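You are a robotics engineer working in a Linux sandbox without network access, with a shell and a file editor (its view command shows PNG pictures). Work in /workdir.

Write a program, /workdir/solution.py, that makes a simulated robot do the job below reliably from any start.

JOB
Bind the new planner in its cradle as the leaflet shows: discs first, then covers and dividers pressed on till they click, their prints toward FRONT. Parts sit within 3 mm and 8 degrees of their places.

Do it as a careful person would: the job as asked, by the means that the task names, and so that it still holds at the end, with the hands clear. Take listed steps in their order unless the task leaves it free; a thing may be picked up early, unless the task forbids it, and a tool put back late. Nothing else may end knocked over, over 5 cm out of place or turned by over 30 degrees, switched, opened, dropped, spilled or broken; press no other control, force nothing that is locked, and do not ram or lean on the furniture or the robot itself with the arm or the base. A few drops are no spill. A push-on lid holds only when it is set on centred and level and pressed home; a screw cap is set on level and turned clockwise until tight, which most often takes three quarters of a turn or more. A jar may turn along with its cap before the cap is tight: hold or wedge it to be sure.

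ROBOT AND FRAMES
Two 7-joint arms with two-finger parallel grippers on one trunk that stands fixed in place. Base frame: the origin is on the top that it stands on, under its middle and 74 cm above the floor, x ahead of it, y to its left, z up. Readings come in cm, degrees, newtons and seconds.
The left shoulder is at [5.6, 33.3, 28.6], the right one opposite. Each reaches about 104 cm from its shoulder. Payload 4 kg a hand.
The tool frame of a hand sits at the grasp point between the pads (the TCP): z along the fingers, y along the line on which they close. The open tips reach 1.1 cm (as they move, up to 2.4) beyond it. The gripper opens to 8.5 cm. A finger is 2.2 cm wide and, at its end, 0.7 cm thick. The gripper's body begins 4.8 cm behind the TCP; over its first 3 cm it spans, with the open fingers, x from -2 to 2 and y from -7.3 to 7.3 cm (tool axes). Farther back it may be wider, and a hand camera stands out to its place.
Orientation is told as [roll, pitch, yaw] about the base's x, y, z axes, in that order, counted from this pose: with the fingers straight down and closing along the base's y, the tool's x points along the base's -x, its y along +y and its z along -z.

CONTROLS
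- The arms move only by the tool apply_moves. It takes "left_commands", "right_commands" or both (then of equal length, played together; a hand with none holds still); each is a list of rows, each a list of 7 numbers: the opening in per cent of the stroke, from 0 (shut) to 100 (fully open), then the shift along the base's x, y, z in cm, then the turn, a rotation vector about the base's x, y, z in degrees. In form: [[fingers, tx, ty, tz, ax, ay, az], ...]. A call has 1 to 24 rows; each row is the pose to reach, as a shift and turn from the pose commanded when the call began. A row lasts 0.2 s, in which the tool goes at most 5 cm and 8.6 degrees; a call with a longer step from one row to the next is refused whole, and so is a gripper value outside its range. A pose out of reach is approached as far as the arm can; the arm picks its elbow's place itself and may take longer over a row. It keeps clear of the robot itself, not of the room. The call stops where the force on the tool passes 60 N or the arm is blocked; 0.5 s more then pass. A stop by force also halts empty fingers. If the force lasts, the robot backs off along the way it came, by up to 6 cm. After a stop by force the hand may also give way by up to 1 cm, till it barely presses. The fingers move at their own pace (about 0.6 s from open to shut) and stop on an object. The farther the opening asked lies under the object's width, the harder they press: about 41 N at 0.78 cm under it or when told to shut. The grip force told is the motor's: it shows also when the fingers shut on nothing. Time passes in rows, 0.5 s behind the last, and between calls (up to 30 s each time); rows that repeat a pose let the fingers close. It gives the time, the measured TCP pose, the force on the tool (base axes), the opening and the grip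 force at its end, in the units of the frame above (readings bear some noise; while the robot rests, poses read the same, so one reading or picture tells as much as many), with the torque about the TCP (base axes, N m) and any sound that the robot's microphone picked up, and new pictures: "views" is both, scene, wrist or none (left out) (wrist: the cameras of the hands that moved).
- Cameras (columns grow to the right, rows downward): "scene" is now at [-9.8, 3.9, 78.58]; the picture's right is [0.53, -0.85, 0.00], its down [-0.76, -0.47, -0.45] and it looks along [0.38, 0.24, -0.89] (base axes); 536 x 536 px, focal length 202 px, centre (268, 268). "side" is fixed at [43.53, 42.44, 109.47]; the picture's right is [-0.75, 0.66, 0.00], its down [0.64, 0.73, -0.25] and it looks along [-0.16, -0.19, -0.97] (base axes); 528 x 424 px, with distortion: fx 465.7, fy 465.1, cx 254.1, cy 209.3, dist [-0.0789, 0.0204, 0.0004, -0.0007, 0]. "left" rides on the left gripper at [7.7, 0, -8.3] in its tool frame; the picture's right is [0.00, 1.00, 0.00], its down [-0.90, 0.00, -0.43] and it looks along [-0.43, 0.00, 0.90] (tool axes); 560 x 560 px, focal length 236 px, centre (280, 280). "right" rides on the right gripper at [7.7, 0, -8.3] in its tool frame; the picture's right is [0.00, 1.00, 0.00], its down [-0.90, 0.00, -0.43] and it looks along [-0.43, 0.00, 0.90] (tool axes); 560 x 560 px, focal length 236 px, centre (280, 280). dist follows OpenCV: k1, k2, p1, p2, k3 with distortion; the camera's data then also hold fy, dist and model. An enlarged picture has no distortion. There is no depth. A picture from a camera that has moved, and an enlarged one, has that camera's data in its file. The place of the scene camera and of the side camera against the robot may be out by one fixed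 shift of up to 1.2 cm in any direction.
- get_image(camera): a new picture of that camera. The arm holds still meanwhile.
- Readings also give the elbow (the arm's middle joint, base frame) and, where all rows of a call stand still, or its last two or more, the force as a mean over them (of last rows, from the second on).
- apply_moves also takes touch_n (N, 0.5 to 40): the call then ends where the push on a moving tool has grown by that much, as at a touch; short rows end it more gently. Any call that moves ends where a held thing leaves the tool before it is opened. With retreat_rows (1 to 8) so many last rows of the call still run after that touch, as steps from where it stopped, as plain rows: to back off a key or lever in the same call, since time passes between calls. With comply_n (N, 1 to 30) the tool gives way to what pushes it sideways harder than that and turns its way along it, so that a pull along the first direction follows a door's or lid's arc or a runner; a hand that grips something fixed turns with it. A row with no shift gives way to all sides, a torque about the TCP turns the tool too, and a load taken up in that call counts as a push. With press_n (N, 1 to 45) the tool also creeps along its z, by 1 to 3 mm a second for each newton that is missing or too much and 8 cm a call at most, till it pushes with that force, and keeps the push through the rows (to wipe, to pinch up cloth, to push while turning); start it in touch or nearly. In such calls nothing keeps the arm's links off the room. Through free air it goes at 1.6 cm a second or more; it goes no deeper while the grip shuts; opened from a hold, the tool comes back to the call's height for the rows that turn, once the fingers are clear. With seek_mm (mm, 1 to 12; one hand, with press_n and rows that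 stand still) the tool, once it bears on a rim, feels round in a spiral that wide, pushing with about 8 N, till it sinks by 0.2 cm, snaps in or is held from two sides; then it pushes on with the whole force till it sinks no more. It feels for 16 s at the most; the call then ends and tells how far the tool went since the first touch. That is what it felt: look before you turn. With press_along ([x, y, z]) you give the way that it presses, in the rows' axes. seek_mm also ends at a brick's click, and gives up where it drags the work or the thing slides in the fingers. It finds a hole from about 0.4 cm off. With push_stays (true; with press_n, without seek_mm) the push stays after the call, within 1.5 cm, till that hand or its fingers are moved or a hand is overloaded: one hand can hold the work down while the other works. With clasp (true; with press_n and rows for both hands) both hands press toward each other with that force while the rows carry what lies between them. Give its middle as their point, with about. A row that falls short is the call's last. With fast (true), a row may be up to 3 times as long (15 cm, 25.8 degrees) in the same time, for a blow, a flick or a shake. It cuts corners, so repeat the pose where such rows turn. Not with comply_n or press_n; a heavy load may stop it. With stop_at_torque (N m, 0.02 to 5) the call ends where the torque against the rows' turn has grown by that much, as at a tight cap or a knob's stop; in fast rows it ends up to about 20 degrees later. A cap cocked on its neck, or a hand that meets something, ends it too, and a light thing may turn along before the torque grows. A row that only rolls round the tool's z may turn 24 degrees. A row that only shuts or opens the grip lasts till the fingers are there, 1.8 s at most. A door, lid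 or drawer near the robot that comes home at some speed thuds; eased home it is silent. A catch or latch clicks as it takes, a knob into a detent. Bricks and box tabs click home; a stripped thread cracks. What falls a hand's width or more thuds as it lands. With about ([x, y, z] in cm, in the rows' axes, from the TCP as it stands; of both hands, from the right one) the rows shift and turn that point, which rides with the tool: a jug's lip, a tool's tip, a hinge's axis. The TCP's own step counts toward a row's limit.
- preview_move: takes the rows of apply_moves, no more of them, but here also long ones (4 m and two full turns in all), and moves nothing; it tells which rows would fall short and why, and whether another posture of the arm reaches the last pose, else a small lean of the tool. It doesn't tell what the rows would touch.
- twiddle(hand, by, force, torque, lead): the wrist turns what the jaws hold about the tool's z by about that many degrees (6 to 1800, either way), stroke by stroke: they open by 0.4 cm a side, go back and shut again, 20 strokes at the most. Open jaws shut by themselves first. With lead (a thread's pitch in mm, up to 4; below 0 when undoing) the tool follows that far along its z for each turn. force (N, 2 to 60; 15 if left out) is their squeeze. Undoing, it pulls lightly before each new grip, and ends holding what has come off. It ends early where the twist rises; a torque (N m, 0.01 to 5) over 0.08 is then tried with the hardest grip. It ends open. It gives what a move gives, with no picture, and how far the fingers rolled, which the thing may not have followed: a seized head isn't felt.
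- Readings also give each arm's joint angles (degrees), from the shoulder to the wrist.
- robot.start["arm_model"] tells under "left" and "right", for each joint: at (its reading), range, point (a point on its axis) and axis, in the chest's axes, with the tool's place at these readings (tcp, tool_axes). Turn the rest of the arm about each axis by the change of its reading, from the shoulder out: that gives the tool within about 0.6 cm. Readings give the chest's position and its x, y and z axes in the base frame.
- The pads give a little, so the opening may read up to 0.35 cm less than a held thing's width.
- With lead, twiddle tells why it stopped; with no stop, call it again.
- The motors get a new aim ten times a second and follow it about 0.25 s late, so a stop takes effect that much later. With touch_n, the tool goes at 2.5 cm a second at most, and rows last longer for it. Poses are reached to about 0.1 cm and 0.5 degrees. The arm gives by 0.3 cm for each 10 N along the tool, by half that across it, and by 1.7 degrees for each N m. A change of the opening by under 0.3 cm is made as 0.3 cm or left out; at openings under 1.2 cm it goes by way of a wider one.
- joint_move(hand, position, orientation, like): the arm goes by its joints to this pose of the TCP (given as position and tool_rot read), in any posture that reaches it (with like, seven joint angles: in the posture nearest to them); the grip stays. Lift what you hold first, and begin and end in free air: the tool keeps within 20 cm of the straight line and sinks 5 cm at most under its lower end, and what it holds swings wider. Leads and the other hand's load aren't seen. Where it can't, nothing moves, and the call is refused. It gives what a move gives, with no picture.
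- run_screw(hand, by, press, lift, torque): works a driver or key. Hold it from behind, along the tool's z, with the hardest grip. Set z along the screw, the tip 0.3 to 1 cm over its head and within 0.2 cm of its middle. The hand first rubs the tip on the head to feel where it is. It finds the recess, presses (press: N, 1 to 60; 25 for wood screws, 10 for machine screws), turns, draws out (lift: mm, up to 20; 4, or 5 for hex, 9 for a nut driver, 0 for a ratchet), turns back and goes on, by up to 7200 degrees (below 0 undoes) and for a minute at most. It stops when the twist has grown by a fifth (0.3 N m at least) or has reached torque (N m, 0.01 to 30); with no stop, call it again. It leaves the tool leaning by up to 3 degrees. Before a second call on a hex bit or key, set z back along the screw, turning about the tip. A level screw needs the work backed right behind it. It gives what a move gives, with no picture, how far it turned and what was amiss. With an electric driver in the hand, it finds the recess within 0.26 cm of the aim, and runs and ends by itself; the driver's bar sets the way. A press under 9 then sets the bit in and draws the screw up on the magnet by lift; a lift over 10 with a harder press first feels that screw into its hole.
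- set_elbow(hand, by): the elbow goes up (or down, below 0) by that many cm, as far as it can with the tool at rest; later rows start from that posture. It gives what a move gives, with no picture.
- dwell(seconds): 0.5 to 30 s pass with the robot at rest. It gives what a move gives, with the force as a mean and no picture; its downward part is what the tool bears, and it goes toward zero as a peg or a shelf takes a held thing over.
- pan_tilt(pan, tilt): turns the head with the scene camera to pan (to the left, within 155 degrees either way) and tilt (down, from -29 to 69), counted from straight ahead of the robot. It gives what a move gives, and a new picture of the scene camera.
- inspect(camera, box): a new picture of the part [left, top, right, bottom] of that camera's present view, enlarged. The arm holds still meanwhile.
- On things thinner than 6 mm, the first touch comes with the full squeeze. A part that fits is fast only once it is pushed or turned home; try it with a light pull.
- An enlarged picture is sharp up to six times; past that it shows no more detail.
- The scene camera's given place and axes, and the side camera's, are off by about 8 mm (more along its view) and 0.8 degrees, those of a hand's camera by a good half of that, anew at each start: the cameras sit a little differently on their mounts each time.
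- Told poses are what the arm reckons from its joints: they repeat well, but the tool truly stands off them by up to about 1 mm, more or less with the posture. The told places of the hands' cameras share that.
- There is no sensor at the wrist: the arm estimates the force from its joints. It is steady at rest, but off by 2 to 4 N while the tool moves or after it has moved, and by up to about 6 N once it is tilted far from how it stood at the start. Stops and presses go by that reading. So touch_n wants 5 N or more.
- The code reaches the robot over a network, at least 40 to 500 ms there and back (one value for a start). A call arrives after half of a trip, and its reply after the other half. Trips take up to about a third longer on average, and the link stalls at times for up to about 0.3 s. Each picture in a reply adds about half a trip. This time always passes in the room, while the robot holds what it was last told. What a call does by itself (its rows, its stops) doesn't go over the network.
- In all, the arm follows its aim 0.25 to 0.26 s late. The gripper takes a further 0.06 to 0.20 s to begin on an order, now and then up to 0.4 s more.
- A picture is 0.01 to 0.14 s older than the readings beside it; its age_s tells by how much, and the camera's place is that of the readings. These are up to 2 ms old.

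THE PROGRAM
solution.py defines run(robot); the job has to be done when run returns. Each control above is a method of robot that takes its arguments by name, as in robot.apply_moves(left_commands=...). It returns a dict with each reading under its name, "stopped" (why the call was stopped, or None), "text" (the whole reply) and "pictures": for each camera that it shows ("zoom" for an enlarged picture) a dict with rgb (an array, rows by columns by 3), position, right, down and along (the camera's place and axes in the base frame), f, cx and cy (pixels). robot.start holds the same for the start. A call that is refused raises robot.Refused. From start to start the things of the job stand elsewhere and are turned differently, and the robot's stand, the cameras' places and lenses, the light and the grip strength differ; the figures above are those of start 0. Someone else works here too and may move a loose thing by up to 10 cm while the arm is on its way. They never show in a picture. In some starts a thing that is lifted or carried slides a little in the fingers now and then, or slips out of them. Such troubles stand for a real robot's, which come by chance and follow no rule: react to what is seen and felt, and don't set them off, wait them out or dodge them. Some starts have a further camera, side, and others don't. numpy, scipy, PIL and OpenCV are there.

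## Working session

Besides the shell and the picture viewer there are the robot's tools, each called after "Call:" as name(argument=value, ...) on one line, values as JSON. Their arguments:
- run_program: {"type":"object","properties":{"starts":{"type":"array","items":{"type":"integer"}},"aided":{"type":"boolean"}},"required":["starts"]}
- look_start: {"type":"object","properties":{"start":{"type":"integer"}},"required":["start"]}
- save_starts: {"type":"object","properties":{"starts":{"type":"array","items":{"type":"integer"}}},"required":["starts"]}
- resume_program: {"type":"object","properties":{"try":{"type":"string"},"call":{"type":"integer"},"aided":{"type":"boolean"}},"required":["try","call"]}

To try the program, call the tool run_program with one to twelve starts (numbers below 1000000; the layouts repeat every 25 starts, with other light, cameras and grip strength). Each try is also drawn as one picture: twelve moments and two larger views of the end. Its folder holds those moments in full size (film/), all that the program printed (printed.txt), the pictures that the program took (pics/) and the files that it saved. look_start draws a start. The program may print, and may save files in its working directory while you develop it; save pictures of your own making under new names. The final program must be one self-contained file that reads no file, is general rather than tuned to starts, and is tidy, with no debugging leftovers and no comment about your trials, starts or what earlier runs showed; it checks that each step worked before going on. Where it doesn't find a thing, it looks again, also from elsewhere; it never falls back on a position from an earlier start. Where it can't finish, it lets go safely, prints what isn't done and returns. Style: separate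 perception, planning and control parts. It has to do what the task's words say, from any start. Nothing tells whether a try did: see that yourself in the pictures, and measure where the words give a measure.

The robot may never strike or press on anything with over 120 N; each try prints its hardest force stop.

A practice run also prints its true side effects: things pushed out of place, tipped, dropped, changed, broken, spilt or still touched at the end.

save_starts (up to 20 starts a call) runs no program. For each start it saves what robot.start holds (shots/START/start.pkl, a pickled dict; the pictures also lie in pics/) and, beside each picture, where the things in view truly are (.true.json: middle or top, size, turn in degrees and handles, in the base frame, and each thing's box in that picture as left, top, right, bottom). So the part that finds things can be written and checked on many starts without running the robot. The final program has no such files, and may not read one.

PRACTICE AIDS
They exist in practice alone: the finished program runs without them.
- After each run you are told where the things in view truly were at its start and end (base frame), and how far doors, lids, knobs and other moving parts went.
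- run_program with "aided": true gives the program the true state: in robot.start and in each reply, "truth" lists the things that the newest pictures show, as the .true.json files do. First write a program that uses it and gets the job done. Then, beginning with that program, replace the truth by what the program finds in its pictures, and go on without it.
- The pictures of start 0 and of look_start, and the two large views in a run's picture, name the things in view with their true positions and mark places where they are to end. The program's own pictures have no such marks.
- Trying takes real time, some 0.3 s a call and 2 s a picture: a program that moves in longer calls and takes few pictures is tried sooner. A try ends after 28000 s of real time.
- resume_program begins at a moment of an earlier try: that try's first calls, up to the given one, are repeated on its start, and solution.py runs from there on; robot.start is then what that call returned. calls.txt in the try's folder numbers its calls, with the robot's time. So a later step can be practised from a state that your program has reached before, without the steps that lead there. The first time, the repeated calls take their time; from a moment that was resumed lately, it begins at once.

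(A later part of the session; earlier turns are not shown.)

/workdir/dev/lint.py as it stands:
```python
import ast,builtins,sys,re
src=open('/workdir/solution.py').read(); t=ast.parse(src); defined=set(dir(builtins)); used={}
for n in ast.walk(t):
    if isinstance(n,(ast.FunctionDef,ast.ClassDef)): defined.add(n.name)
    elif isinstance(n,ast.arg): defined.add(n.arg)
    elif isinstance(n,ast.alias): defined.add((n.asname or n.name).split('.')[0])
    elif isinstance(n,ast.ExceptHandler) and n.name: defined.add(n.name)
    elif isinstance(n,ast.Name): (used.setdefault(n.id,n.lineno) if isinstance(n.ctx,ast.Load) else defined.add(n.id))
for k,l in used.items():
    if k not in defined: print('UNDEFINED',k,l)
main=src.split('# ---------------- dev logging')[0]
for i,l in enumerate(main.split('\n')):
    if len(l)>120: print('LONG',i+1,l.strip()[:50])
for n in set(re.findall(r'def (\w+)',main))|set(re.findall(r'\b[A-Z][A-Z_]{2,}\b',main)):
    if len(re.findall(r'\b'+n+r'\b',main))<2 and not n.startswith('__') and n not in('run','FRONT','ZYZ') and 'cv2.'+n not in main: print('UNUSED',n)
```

Call:
run_program(starts=[0,12,13,19,20], aided=true)

```text
start 0: the program ran to its end; ended at 476 s after 281 calls; force stops 0; side effects: none; picture: runs/048_start0/film.png
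truly, at the start (base frame, cm): binding cradle middle [18.0, 23.0, 3.6], turned 90.0 degrees; gold binding disc middle [25.3, -1.1, 3.0], turned -178.0 degrees; red binding disc middle [25.8, -14.6, 3.0], turned -178.0 degrees; gold binding disc middle [17.4, -3.6, 3.0], turned -178.0 degrees; red binding disc middle [17.5, -8.1, 3.0], turned -178.0 degrees; gold binding disc middle [25.6, -10.1, 3.0], turned -178.0 degrees; red binding disc middle [25.4, -5.6, 3.0], turned -178.0 degrees; gold binding disc middle [17.7, -12.6, 3.0], turned -178.0 degrees; plain cover middle [25.3, 52.7, 7.2], turned 73.0 degrees; december divider middle [17.3, 55.1, 7.4], turned 73.0 degrees; november divider middle [29.0, 51.6, 7.3], turned 73.0 degrees; october divider middle [12.9, 56.4, 7.4], turned 73.0 degrees; floral cover middle [21.3, 53.9, 7.2], turned 73.0 degrees; disc board middle [21.4, -8.0, 1.0], turned 92.0 degrees; cover rack middle [21.1, 54.0, 1.7], turned 73.0 degrees
truly, at the end (base frame, cm): binding cradle middle [18.0, 23.0, 3.6], turned 90.0 degrees; gold binding disc middle [18.0, 15.3, 3.4], turned 0.0 degrees; red binding disc middle [18.0, 28.1, 3.4], turned 0.0 degrees; gold binding disc middle [18.1, 25.5, 3.4], turned 0.0 degrees; red binding disc middle [18.2, 17.9, 3.4], turned -180.0 degrees; gold binding disc middle [18.2, 30.6, 3.4], turned 0.0 degrees; red binding disc middle [24.8, -1.1, 3.0], turned 3.0 degrees; gold binding disc middle [18.2, 20.4, 3.4], turned 180.0 degrees; plain cover middle [25.3, 52.7, 7.2], turned 73.0 degrees; december divider middle [17.3, 55.1, 7.4], turned 73.0 degrees; november divider middle [29.0, 51.6, 7.3], turned 73.0 degrees; october divider middle [12.9, 56.4, 7.4], turned 73.0 degrees; floral cover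 middle [21.3, 53.9, 7.2], turned 73.0 degrees
Stopped, since the left arm fell short (out of reach). Not done: red disc 4, plain cover, December divider, November divider, October divider, floral cover.

start 12: the program ran to its end; ended at 472 s after 301 calls; force stops 0; side effects: none; picture: runs/048_start12/film.png
truly, at the start (base frame, cm): binding cradle middle [18.0, 33.0, 3.6], turned 90.0 degrees; gold binding disc middle [26.5, 10.6, 3.0], turned -177.0 degrees; red binding disc middle [27.3, -2.9, 3.0], turned -177.0 degrees; gold binding disc middle [18.6, 7.9, 3.0], turned -177.0 degrees; red binding disc middle [18.9, 3.4, 3.0], turned -177.0 degrees; gold binding disc middle [27.0, 1.6, 3.0], turned -177.0 degrees; red binding disc middle [26.7, 6.1, 3.0], turned -177.0 degrees; gold binding disc middle [19.1, -1.1, 3.0], turned -177.0 degrees; plain cover middle [26.1, 63.2, 7.2], turned 103.0 degrees; december divider middle [17.9, 61.3, 7.4], turned 103.0 degrees; november divider middle [29.8, 64.1, 7.3], turned 103.0 degrees; october divider middle [13.5, 60.3, 7.4], turned 103.0 degrees; floral cover middle [22.0, 62.3, 7.2], turned 103.0 degrees; disc board middle [22.8, 3.6, 1.0], turned 93.0 degrees; cover rack middle [21.8, 62.2, 1.7], turned 103.0 degrees
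truly, at the end (base frame, cm): binding cradle middle [18.0, 33.0, 3.6], turned 90.0 degrees; gold binding disc middle [17.8, 25.3, 3.4], turned 0.0 degrees; red binding disc middle [18.1, 27.9, 3.4], turned 180.0 degrees; gold binding disc middle [17.8, 35.5, 3.4], turned 0.0 degrees; red binding disc middle [17.9, 38.0, 3.4], turned 0.0 degrees; gold binding disc middle [18.0, 40.6, 3.4], turned -1.0 degrees; red binding disc middle [17.9, 33.0, 3.4], turned -180.0 degrees; gold binding disc middle [18.1, 30.4, 3.4], turned -180.0 degrees; plain cover middle [26.1, 63.2, 7.2], turned 103.0 degrees; december divider middle [17.9, 61.3, 7.4], turned 103.0 degrees; november divider middle [29.8, 64.1, 7.3], turned 103.0 degrees; october divider middle [13.5, 60.3, 7.4], turned 103.0 degrees; floral cover middle [22.0, 62.3, 7.2], turned 103.0 degrees

start 13: the program ran to its end; ended at 829 s after 414 calls; force stops 0; side effects: none; picture: runs/048_start13/film.png
truly, at the start (base frame, cm): binding cradle middle [18.0, -32.0, 3.6], turned 90.0 degrees; gold binding disc middle [26.1, -56.3, 3.0], turned 180.0 degrees; red binding disc middle [26.1, -69.8, 3.0], turned 180.0 degrees; gold binding disc middle [18.1, -58.5, 3.0], turned 180.0 degrees; red binding disc middle [18.1, -63.0, 3.0], turned 180.0 degrees; gold binding disc middle [26.1, -65.3, 3.0], turned 180.0 degrees; red binding disc middle [26.1, -60.8, 3.0], turned 180.0 degrees; gold binding disc middle [18.1, -67.5, 3.0], turned 180.0 degrees; plain cover middle [27.0, -2.4, 7.2], turned 113.0 degrees; december divider middle [19.3, -5.7, 7.4], turned 113.0 degrees; november divider middle [30.6, -0.9, 7.3], turned 113.0 degrees; october divider middle [15.1, -7.4, 7.4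], turned 113.0 degrees; floral cover middle [23.2, -4.0, 7.2], turned 113.0 degrees; cover rack middle [23.0, -4.1, 1.7], turned 113.0 degrees; disc board middle [22.0, -63.0, 1.0], turned 90.0 degrees
truly, at the end (base frame, cm): binding cradle middle [18.0, -32.0, 3.6], turned 90.0 degrees; gold binding disc middle [17.8, -39.6, 3.4], turned 0.0 degrees; red binding disc middle [18.2, -26.9, 3.4], turned 0.0 degrees; gold binding disc middle [18.2, -29.5, 3.4], turned 0.0 degrees; red binding disc middle [18.0, -37.1, 3.4], turned -180.0 degrees; gold binding disc middle [17.8, -24.4, 3.4], turned 0.0 degrees; red binding disc middle [18.0, -32.0, 3.4], turned 0.0 degrees; gold binding disc middle [18.2, -34.5, 3.4], turned 180.0 degrees; plain cover middle [27.0, -2.4, 7.2], turned 113.0 degrees; december divider middle [19.3, -5.7, 7.4], turned 113.0 degrees; november divider middle [30.6, -0.9, 7.3], turned 113.0 degrees; october divider middle [15.1, -7.4, 7.4], turned 113.0 degrees; floral cover middle [23.2, -4.0, 7.2], turned 113.0 degrees

start 19: the program ran to its end; ended at 447 s after 259 calls; force stops 0; side effects: none; picture: runs/048_start19/film.png
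truly, at the start (base frame, cm): binding cradle middle [18.0, -27.0, 3.6], turned 90.0 degrees; gold binding disc middle [25.3, -51.5, 3.0], turned -177.0 degrees; red binding disc middle [25.9, -65.0, 3.0], turned -177.0 degrees; gold binding disc middle [17.4, -54.1, 3.0], turned -177.0 degrees; red binding disc middle [17.6, -58.6, 3.0], turned -177.0 degrees; gold binding disc middle [25.7, -60.5, 3.0], turned -177.0 degrees; red binding disc middle [25.5, -56.0, 3.0], turned -177.0 degrees; gold binding disc middle [17.8, -63.1, 3.0], turned -177.0 degrees; plain cover middle [25.7, -2.0, 7.2], turned 83.0 degrees; december divider middle [17.4, -0.9, 7.4], turned 83.0 degrees; november divider middle [29.6, -2.5, 7.3], turned 83.0 degrees; october divider middle [12.9, -0.4, 7.4], turned 83.0 degrees; floral cover middle [21.6, -1.5, 7.2], turned 83.0 degrees; disc board middle [21.5, -58.4, 1.0], turned 93.0 degrees; cover rack middle [21.4, -1.4, 1.7], turned 83.0 degrees
truly, at the end (base frame, cm): binding cradle middle [18.0, -27.0, 3.6], turned 90.0 degrees; gold binding disc middle [17.8, -34.6, 3.4], turned 0.0 degrees; red binding disc middle [18.1, -21.9, 3.4], turned 180.0 degrees; gold binding disc middle [18.0, -24.5, 3.4], turned 180.0 degrees; red binding disc middle [18.1, -32.1, 3.4], turned -180.0 degrees; gold binding disc middle [18.0, -19.4, 3.4], turned 0.0 degrees; red binding disc middle [18.0, -27.0, 3.4], turned 180.0 degrees; gold binding disc middle [18.1, -29.6, 3.4], turned 180.0 degrees; plain cover middle [25.7, -2.0, 7.2], turned 83.0 degrees; december divider middle [17.4, -0.9, 7.4], turned 83.0 degrees; november divider middle [29.6, -2.5, 7.3], turned 83.0 degrees; october divider middle [12.9, -0.4, 7.4], turned 83.0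 degrees; floral cover middle [21.6, -1.5, 7.2], turned 83.0 degrees

start 20: the program ran to its end; ended at 742 s after 485 calls; force stops 0; side effects: none; picture: runs/048_start20/film.png
truly, at the start (base frame, cm): binding cradle middle [18.0, -27.0, 3.6], turned 90.0 degrees; gold binding disc middle [27.6, -52.2, 3.0], turned 173.0 degrees; red binding disc middle [25.9, -65.7, 3.0], turned 173.0 degrees; gold binding disc middle [19.3, -53.5, 3.0], turned 173.0 degrees; red binding disc middle [18.8, -58.0, 3.0], turned 173.0 degrees; gold binding disc middle [26.5, -61.2, 3.0], turned 173.0 degrees; red binding disc middle [27.0, -56.7, 3.0], turned 173.0 degrees; gold binding disc middle [18.3, -62.5, 3.0], turned 173.0 degrees; plain cover middle [27.3, 3.1, 7.2], turned 95.0 degrees; december divider middle [19.0, 2.4, 7.4], turned 95.0 degrees; november divider middle [31.2, 3.5, 7.3], turned 95.0 degrees; october divider middle [14.4, 2.1, 7.4], turned 95.0 degrees; floral cover middle [23.1, 2.8, 7.2], turned 95.0 degrees; disc board middle [22.7, -58.5, 1.0], turned 83.0 degrees; cover rack middle [23.0, 2.8, 1.7], turned 95.0 degrees
truly, at the end (base frame, cm): binding cradle middle [18.0, -27.0, 3.6], turned 90.0 degrees; gold binding disc middle [17.8, -34.6, 3.4], turned 0.0 degrees; red binding disc middle [17.9, -21.9, 3.4], turned -1.0 degrees; gold binding disc middle [17.9, -19.4, 3.4], turned 0.0 degrees; red binding disc middle [18.2, -32.1, 3.4], turned -180.0 degrees; gold binding disc middle [18.0, -24.5, 3.4], turned -180.0 degrees; red binding disc middle [18.1, -27.0, 3.4], turned -180.0 degrees; gold binding disc middle [18.1, -29.6, 3.4], turned -180.0 degrees; plain cover middle [27.3, 3.1, 7.2], turned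 95.0 degrees; december divider middle [19.0, 2.4, 7.4], turned 95.0 degrees; november divider middle [31.2, 3.5, 7.3], turned 95.0 degrees; october divider middle [14.4, 2.1, 7.4], turned 95.0 degrees; floral cover middle [23.1, 2.8, 7.2], turned 95.0 degrees
```

```bash
cd /workdir; dev/r.sh 048 | grep -v "DROP at : $" | cut -c1-700
```

```text
== 048_start0 
114 DROP at : 155:disc[26.0, -12.7, 2.1, 1.0] 159:disc[25.7, 3.4, 0.8, 0.97] 163:disc[18.4, -0.3, 1.1, 1.0] 211:disc[25.6, 3.4, 0.7, 0.97] 215:disc[18.4, -0.3, 1.1, 1.0] 263:disc[25.6, 3.5, 0.8, 0.97] [276 short] [276 !!Trouble the left arm fell short (out of reach)] [278 short] [278 !!Trouble the left arm fell short (out of reach)] END 476.3
== 048_start12 
114 DROP at : 155:disc[18.5, 5.4, 2.2, 1.0] 159:disc[27.4, 9.2, 2.0, 0.92] 163:disc[22.6, 15.5, 0.8, 0.98] 211:disc[27.3, 9.3, 1.9, 0.92] 215:disc[22.6, 15.7, 0.7, 0.98] 263:disc[22.6, 15.7, 0.8, 0.98] END 471.8
== 048_start13 
114 DROP at : 155:disc[25.9, -62.3, 2.1, 1.0] 159:disc[17.1, -60.4, 2.2, 1.0] 163:disc[26.0, -68.9, 3.5, 0.37] 210:disc[25.9, -62.3, 2.1, 1.0] 214:disc[17.0, -60.4, 2.2, 1.0] [239 !!Mishap it slipped out of the fingers] [252 !!Blocked the fingers don't hold it] 273:disc[26.4, -63.6, 2.8, 1.0] [301 !!Mishap the disc doesn't go into the holder] 326:disc[26.4, -63.5, 2.1, 1.0] 330:disc[30.4, -63.2, 1.0, 0.98] 378:disc[30.4, -63.2, 1.0, 0.98] END 828.8
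== 048_start19 
113 DROP at : 170:disc[18.3, -51.8, 1.7, 0.96] 174:disc[24.5, -58.3, 3.0, 0.01] 221:disc[18.2, -51.8, 1.7, 0.96] END 446.8
== 048_start20 
114 DROP at : 155:disc[27.4, -59.6, 2.5, 0.98] 159:disc[27.0, -55.3, 1.9, 0.92] 163:disc[26.5, -64.3, 2.0, 0.92] [191 !!Mishap the disc doesn't go into the holder] 216:disc[26.4, -64.3, 2.2, 1.0] 220:disc[27.5, -59.6, 2.5, 0.98] 224:disc[27.0, -55.3, 1.9, 0.92] [251 !!Mishap the disc doesn't go into the holder] 276:disc[26.5, -64.3, 2.1, 1.0] 280:disc[27.5, -59.5, 2.1, 1.0] 284:disc[27.0, -55.3, 1.9, 0.92] [312 !!Mishap the disc doesn't go into the holder] 337:disc[27.6, -59.7, 2.2, 1.0] 341:disc[26.5, -64.3, 2.2, 1.0] 345:disc[26.8, -55.3, 1.9, 0.92] 391:disc[27.6, -59.6, 2.2, 1.0] 395:disc[26.8, -55.2, 1.9, 0.92] 443:disc[26.9, -55.1, 1.9, 0.92] END 742.0
```

```bash
cd /workdir; wc -l src/*; cat dev/l.sh dev/r.sh dev/build.sh; dev/l.sh 048_start0 262 282
```

```text
   82 src/a_head.py
  117 src/b_parts.py
  463 src/c_percep.py
  365 src/d_plan.py
  156 src/e_control.py
  442 src/f_job.py
 1625 total
#!/bin/bash
awk -v a=$2 -v b=$3 '/^[0-9]+ /{n=$1} n>=a&&n<=b' /workdir/runs/$1/log.txt | sed -E 's/ +/ /g; s/\[ /[/g' | cut -c1-${4:-175}
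#!/bin/bash
# recovery digest of a run
python3 - "$@" <<'P'
import sys,glob,re
for d in sorted(glob.glob(f'/workdir/runs/{sys.argv[1]}*')):
    out=['\n== '+d.split('/')[-1]]; n=0
    for l in open(d+'/log.txt'):
        m=re.match(r'(\d+) (\w+)',l)
        if m: n=m[1]
        if 'TEST DROP' in l: out.append(f'\n{n} DROP '+l.split('DROP ')[1][:3]+':')
        elif '!!' in l: out.append(f'[{n} !!'+l[5:].split('[')[0].strip()[:70]+']')
        elif 'fit_loose' in l:
            m=re.search(r'mid \[(.*?)\] n \[(.*?)\].*share (\S+) TRUE (.*)',l)
            if not m: out.append(f'{n}:None'); continue
            p=list(map(float,m[1].split())); T=eval(m[4]); e=sum((a-b)**2 for a,b in zip(p,T[0][0]))**.5 if T else 0
            out.append(f'{n}:({p[0]:.0f},{p[1]:.0f},{p[2]:.1f} nz{float(m[2].split()[2]):.1f})'+(f'ERR{e:.1f}/{m[3]}' if e>.5 else ''))
        elif 'fit_stray' in l:
            m=re.search(r'<\[(.*?)\].* n \[(.*?)\]',l); out.append(f'{n}:disc'+(str([round(float(x),1) for x in m[1].split()]+[abs(float(m[2].split()[2]))]) if m else 'None'))
        elif 'pinch_plan' in l and 'slant' in l: out.append('pinch'+l.split('slant ')[1].strip())
        elif 'slide_sheet' in l and 'STOP' in l: out.append('slide')
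        elif 'REFUSED' in l or 'Error' in l: out.append('['+l[:60].strip()+']')
        elif 'out of reach' in l: out.append(f'[{n} short]')
        elif 'snap' in l: out.append('SNAP')
        elif l.startswith('END'): out.append('END '+l.split()[-1])
    print(*out,end='')
print()
P
#!/bin/bash
cd /workdir; if [ "$1" = final ]; then cat src/*.py > solution.py; else cat src/*.py dev/wrap.py $@ > solution.py; fi; python3 -m py_compile solution.py && wc -l solution.py
python3 dev/lint.py
262 find_strays l 433.9 [32.08, 8.77, 18.64] [0.0, -19.9, -180.0] F [-0.4, -1.8, -0.3] gap 8.51 q [21 28 -18 100 -4 70 -36]
263 inspect left find_strays 
 * fit_stray <[25.56 3.49 0.78] [-11.33 10.67 89.64]> red n [-0.01 0.24 0.97] share [0.89 0.93]
264 stand_disc l 437.1 [32.07, 8.73, 18.62] [-0.1, -19.9, -180.0] F [-0.5, -1.7, -0.2] gap 5.45 q [21 28 -18 100 -4 70 -36]
265 stand_disc l 438.4 [32.03, 8.74, 26.05] [-0.1, -19.9, -180.0] F [-1.7, 1.1, -2.1] gap 5.45 q [21 22 -18 92 -6 82 -37]
266 stand_disc J l 442.4 [25.53, 2.65, 25.99] [-0.7, -16.0, 90.3] F [0.3, 0.6, -0.7] gap 5.45 q [62 20 -2 93 8 81 24]
267 stand_disc l 444.3 [25.45, 2.66, 5.38] [-0.1, -16.0, 90.2] F [-1.3, -0.1, 3.1] gap 5.45 q [63 39 0 108 10 48 19]
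268 take l 446.4 [25.51, 3.53, 2.49] [-0.1, -16.0, 90.2] F [-0.7, -1.4, 2.1] gap 5.45 q [63 42 0 110 10 43 18]
269 take l 448.0 [25.51, 3.49, 2.51] [-0.3, -15.6, 90.3] F [-0.3, 0.0, 2.0] gap 4.39 q [63 41 0 111 11 42 18]
270 stand_disc l 453.5 [25.02, -2.63, 6.39] [-21.2, 26.2, -129.6] F [-2.5, 0.6, 0.3] gap 4.37 q [91 58 40 82 -17 80 -105]
271 stand_disc l 455.4 [24.97, -2.58, 6.35] [0.3, 59.9, -86.3] F [-3.8, 0.7, 1.2] gap 4.37 q [89 80 49 54 -18 113 -141]
272 inspect left check 
 * refit <[21.28 -8.04 0. ] [0. 0. 3.18]> 0.4 ('disc board', 0, array([0.4 , -1.05, -0.01, -2.1 , 0.2 ]))
273 inspect left stand_disc 
 * fit_held_disc <[24.94 -1.08 5.95] [67.03 -63.17 74.8 ]> 0.93 <[0.01 0.02 0.15] [-0.03 6.15 0. ]>
274 stand_disc l 459.2 [25.0, -2.65, 3.59] [-0.5, 65.8, -87.2] F [-4.4, -0.8, 0.6] gap 4.37 q [79 82 22 45 0 117 -155]
275 release l 460.8 [24.99, -2.64, 3.58] [-0.5, 65.8, -87.3] F [-4.5, -0.8, 0.7] gap 5.63 q [79 82 22 45 0 117 -155]
276 stand_disc l 461.9 [25.1, -2.77, 5.54] [0.1, 65.4, -87.2] F [-3.7, -0.3, -2.2] gap 5.63 q [82 81 28 47 -3 117 -152] left hand out of reach, approached as far as the arm ca
 !! Trouble the left arm fell short (out of reach) ['fetch_stray', 'stand_disc', 'move']
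277 release l 463.2 [25.1, -2.78, 5.53] [0.1, 65.4, -87.2] F [-3.6, -0.4, -2.1] gap 6.83 q [82 81 28 46 -3 117 -152]
278 let_go l 464.1 [25.11, -3.03, 5.66] [0.7, 65.0, -86.7] F [-4.2, 0.3, -1.6] gap 6.83 q [82 80 28 46 -3 117 -152] left hand out of reach, approached as far as the arm can: r
 !! Trouble the left arm fell short (out of reach) ['finish', 'let_go', 'move']
279 park J r 465.1 [44.96, -44.55, 37.99] [0.0, 0.0, 180.0] F [-1.2, 1.8, -0.6] gap 8.51 q [-15 13 2 79 0 89 17]
280 park l 467.0 [25.04, -2.95, 26.07] [-0.1, 32.5, -87.3] F [-1.3, -0.1, -1.1] gap 6.83 q [84 40 29 70 -2 103 -149]
281 park J l 476.3 [44.98, 44.52, 38.02] [0.1, 0.0, 179.8] F [2.2, -0.6, -0.2] gap 6.83 q [-16 13 1 79 0 89 17]
END ['gold', 'red', 'gold', None, 'gold', 'red', 'gold'] [] 476.3
```

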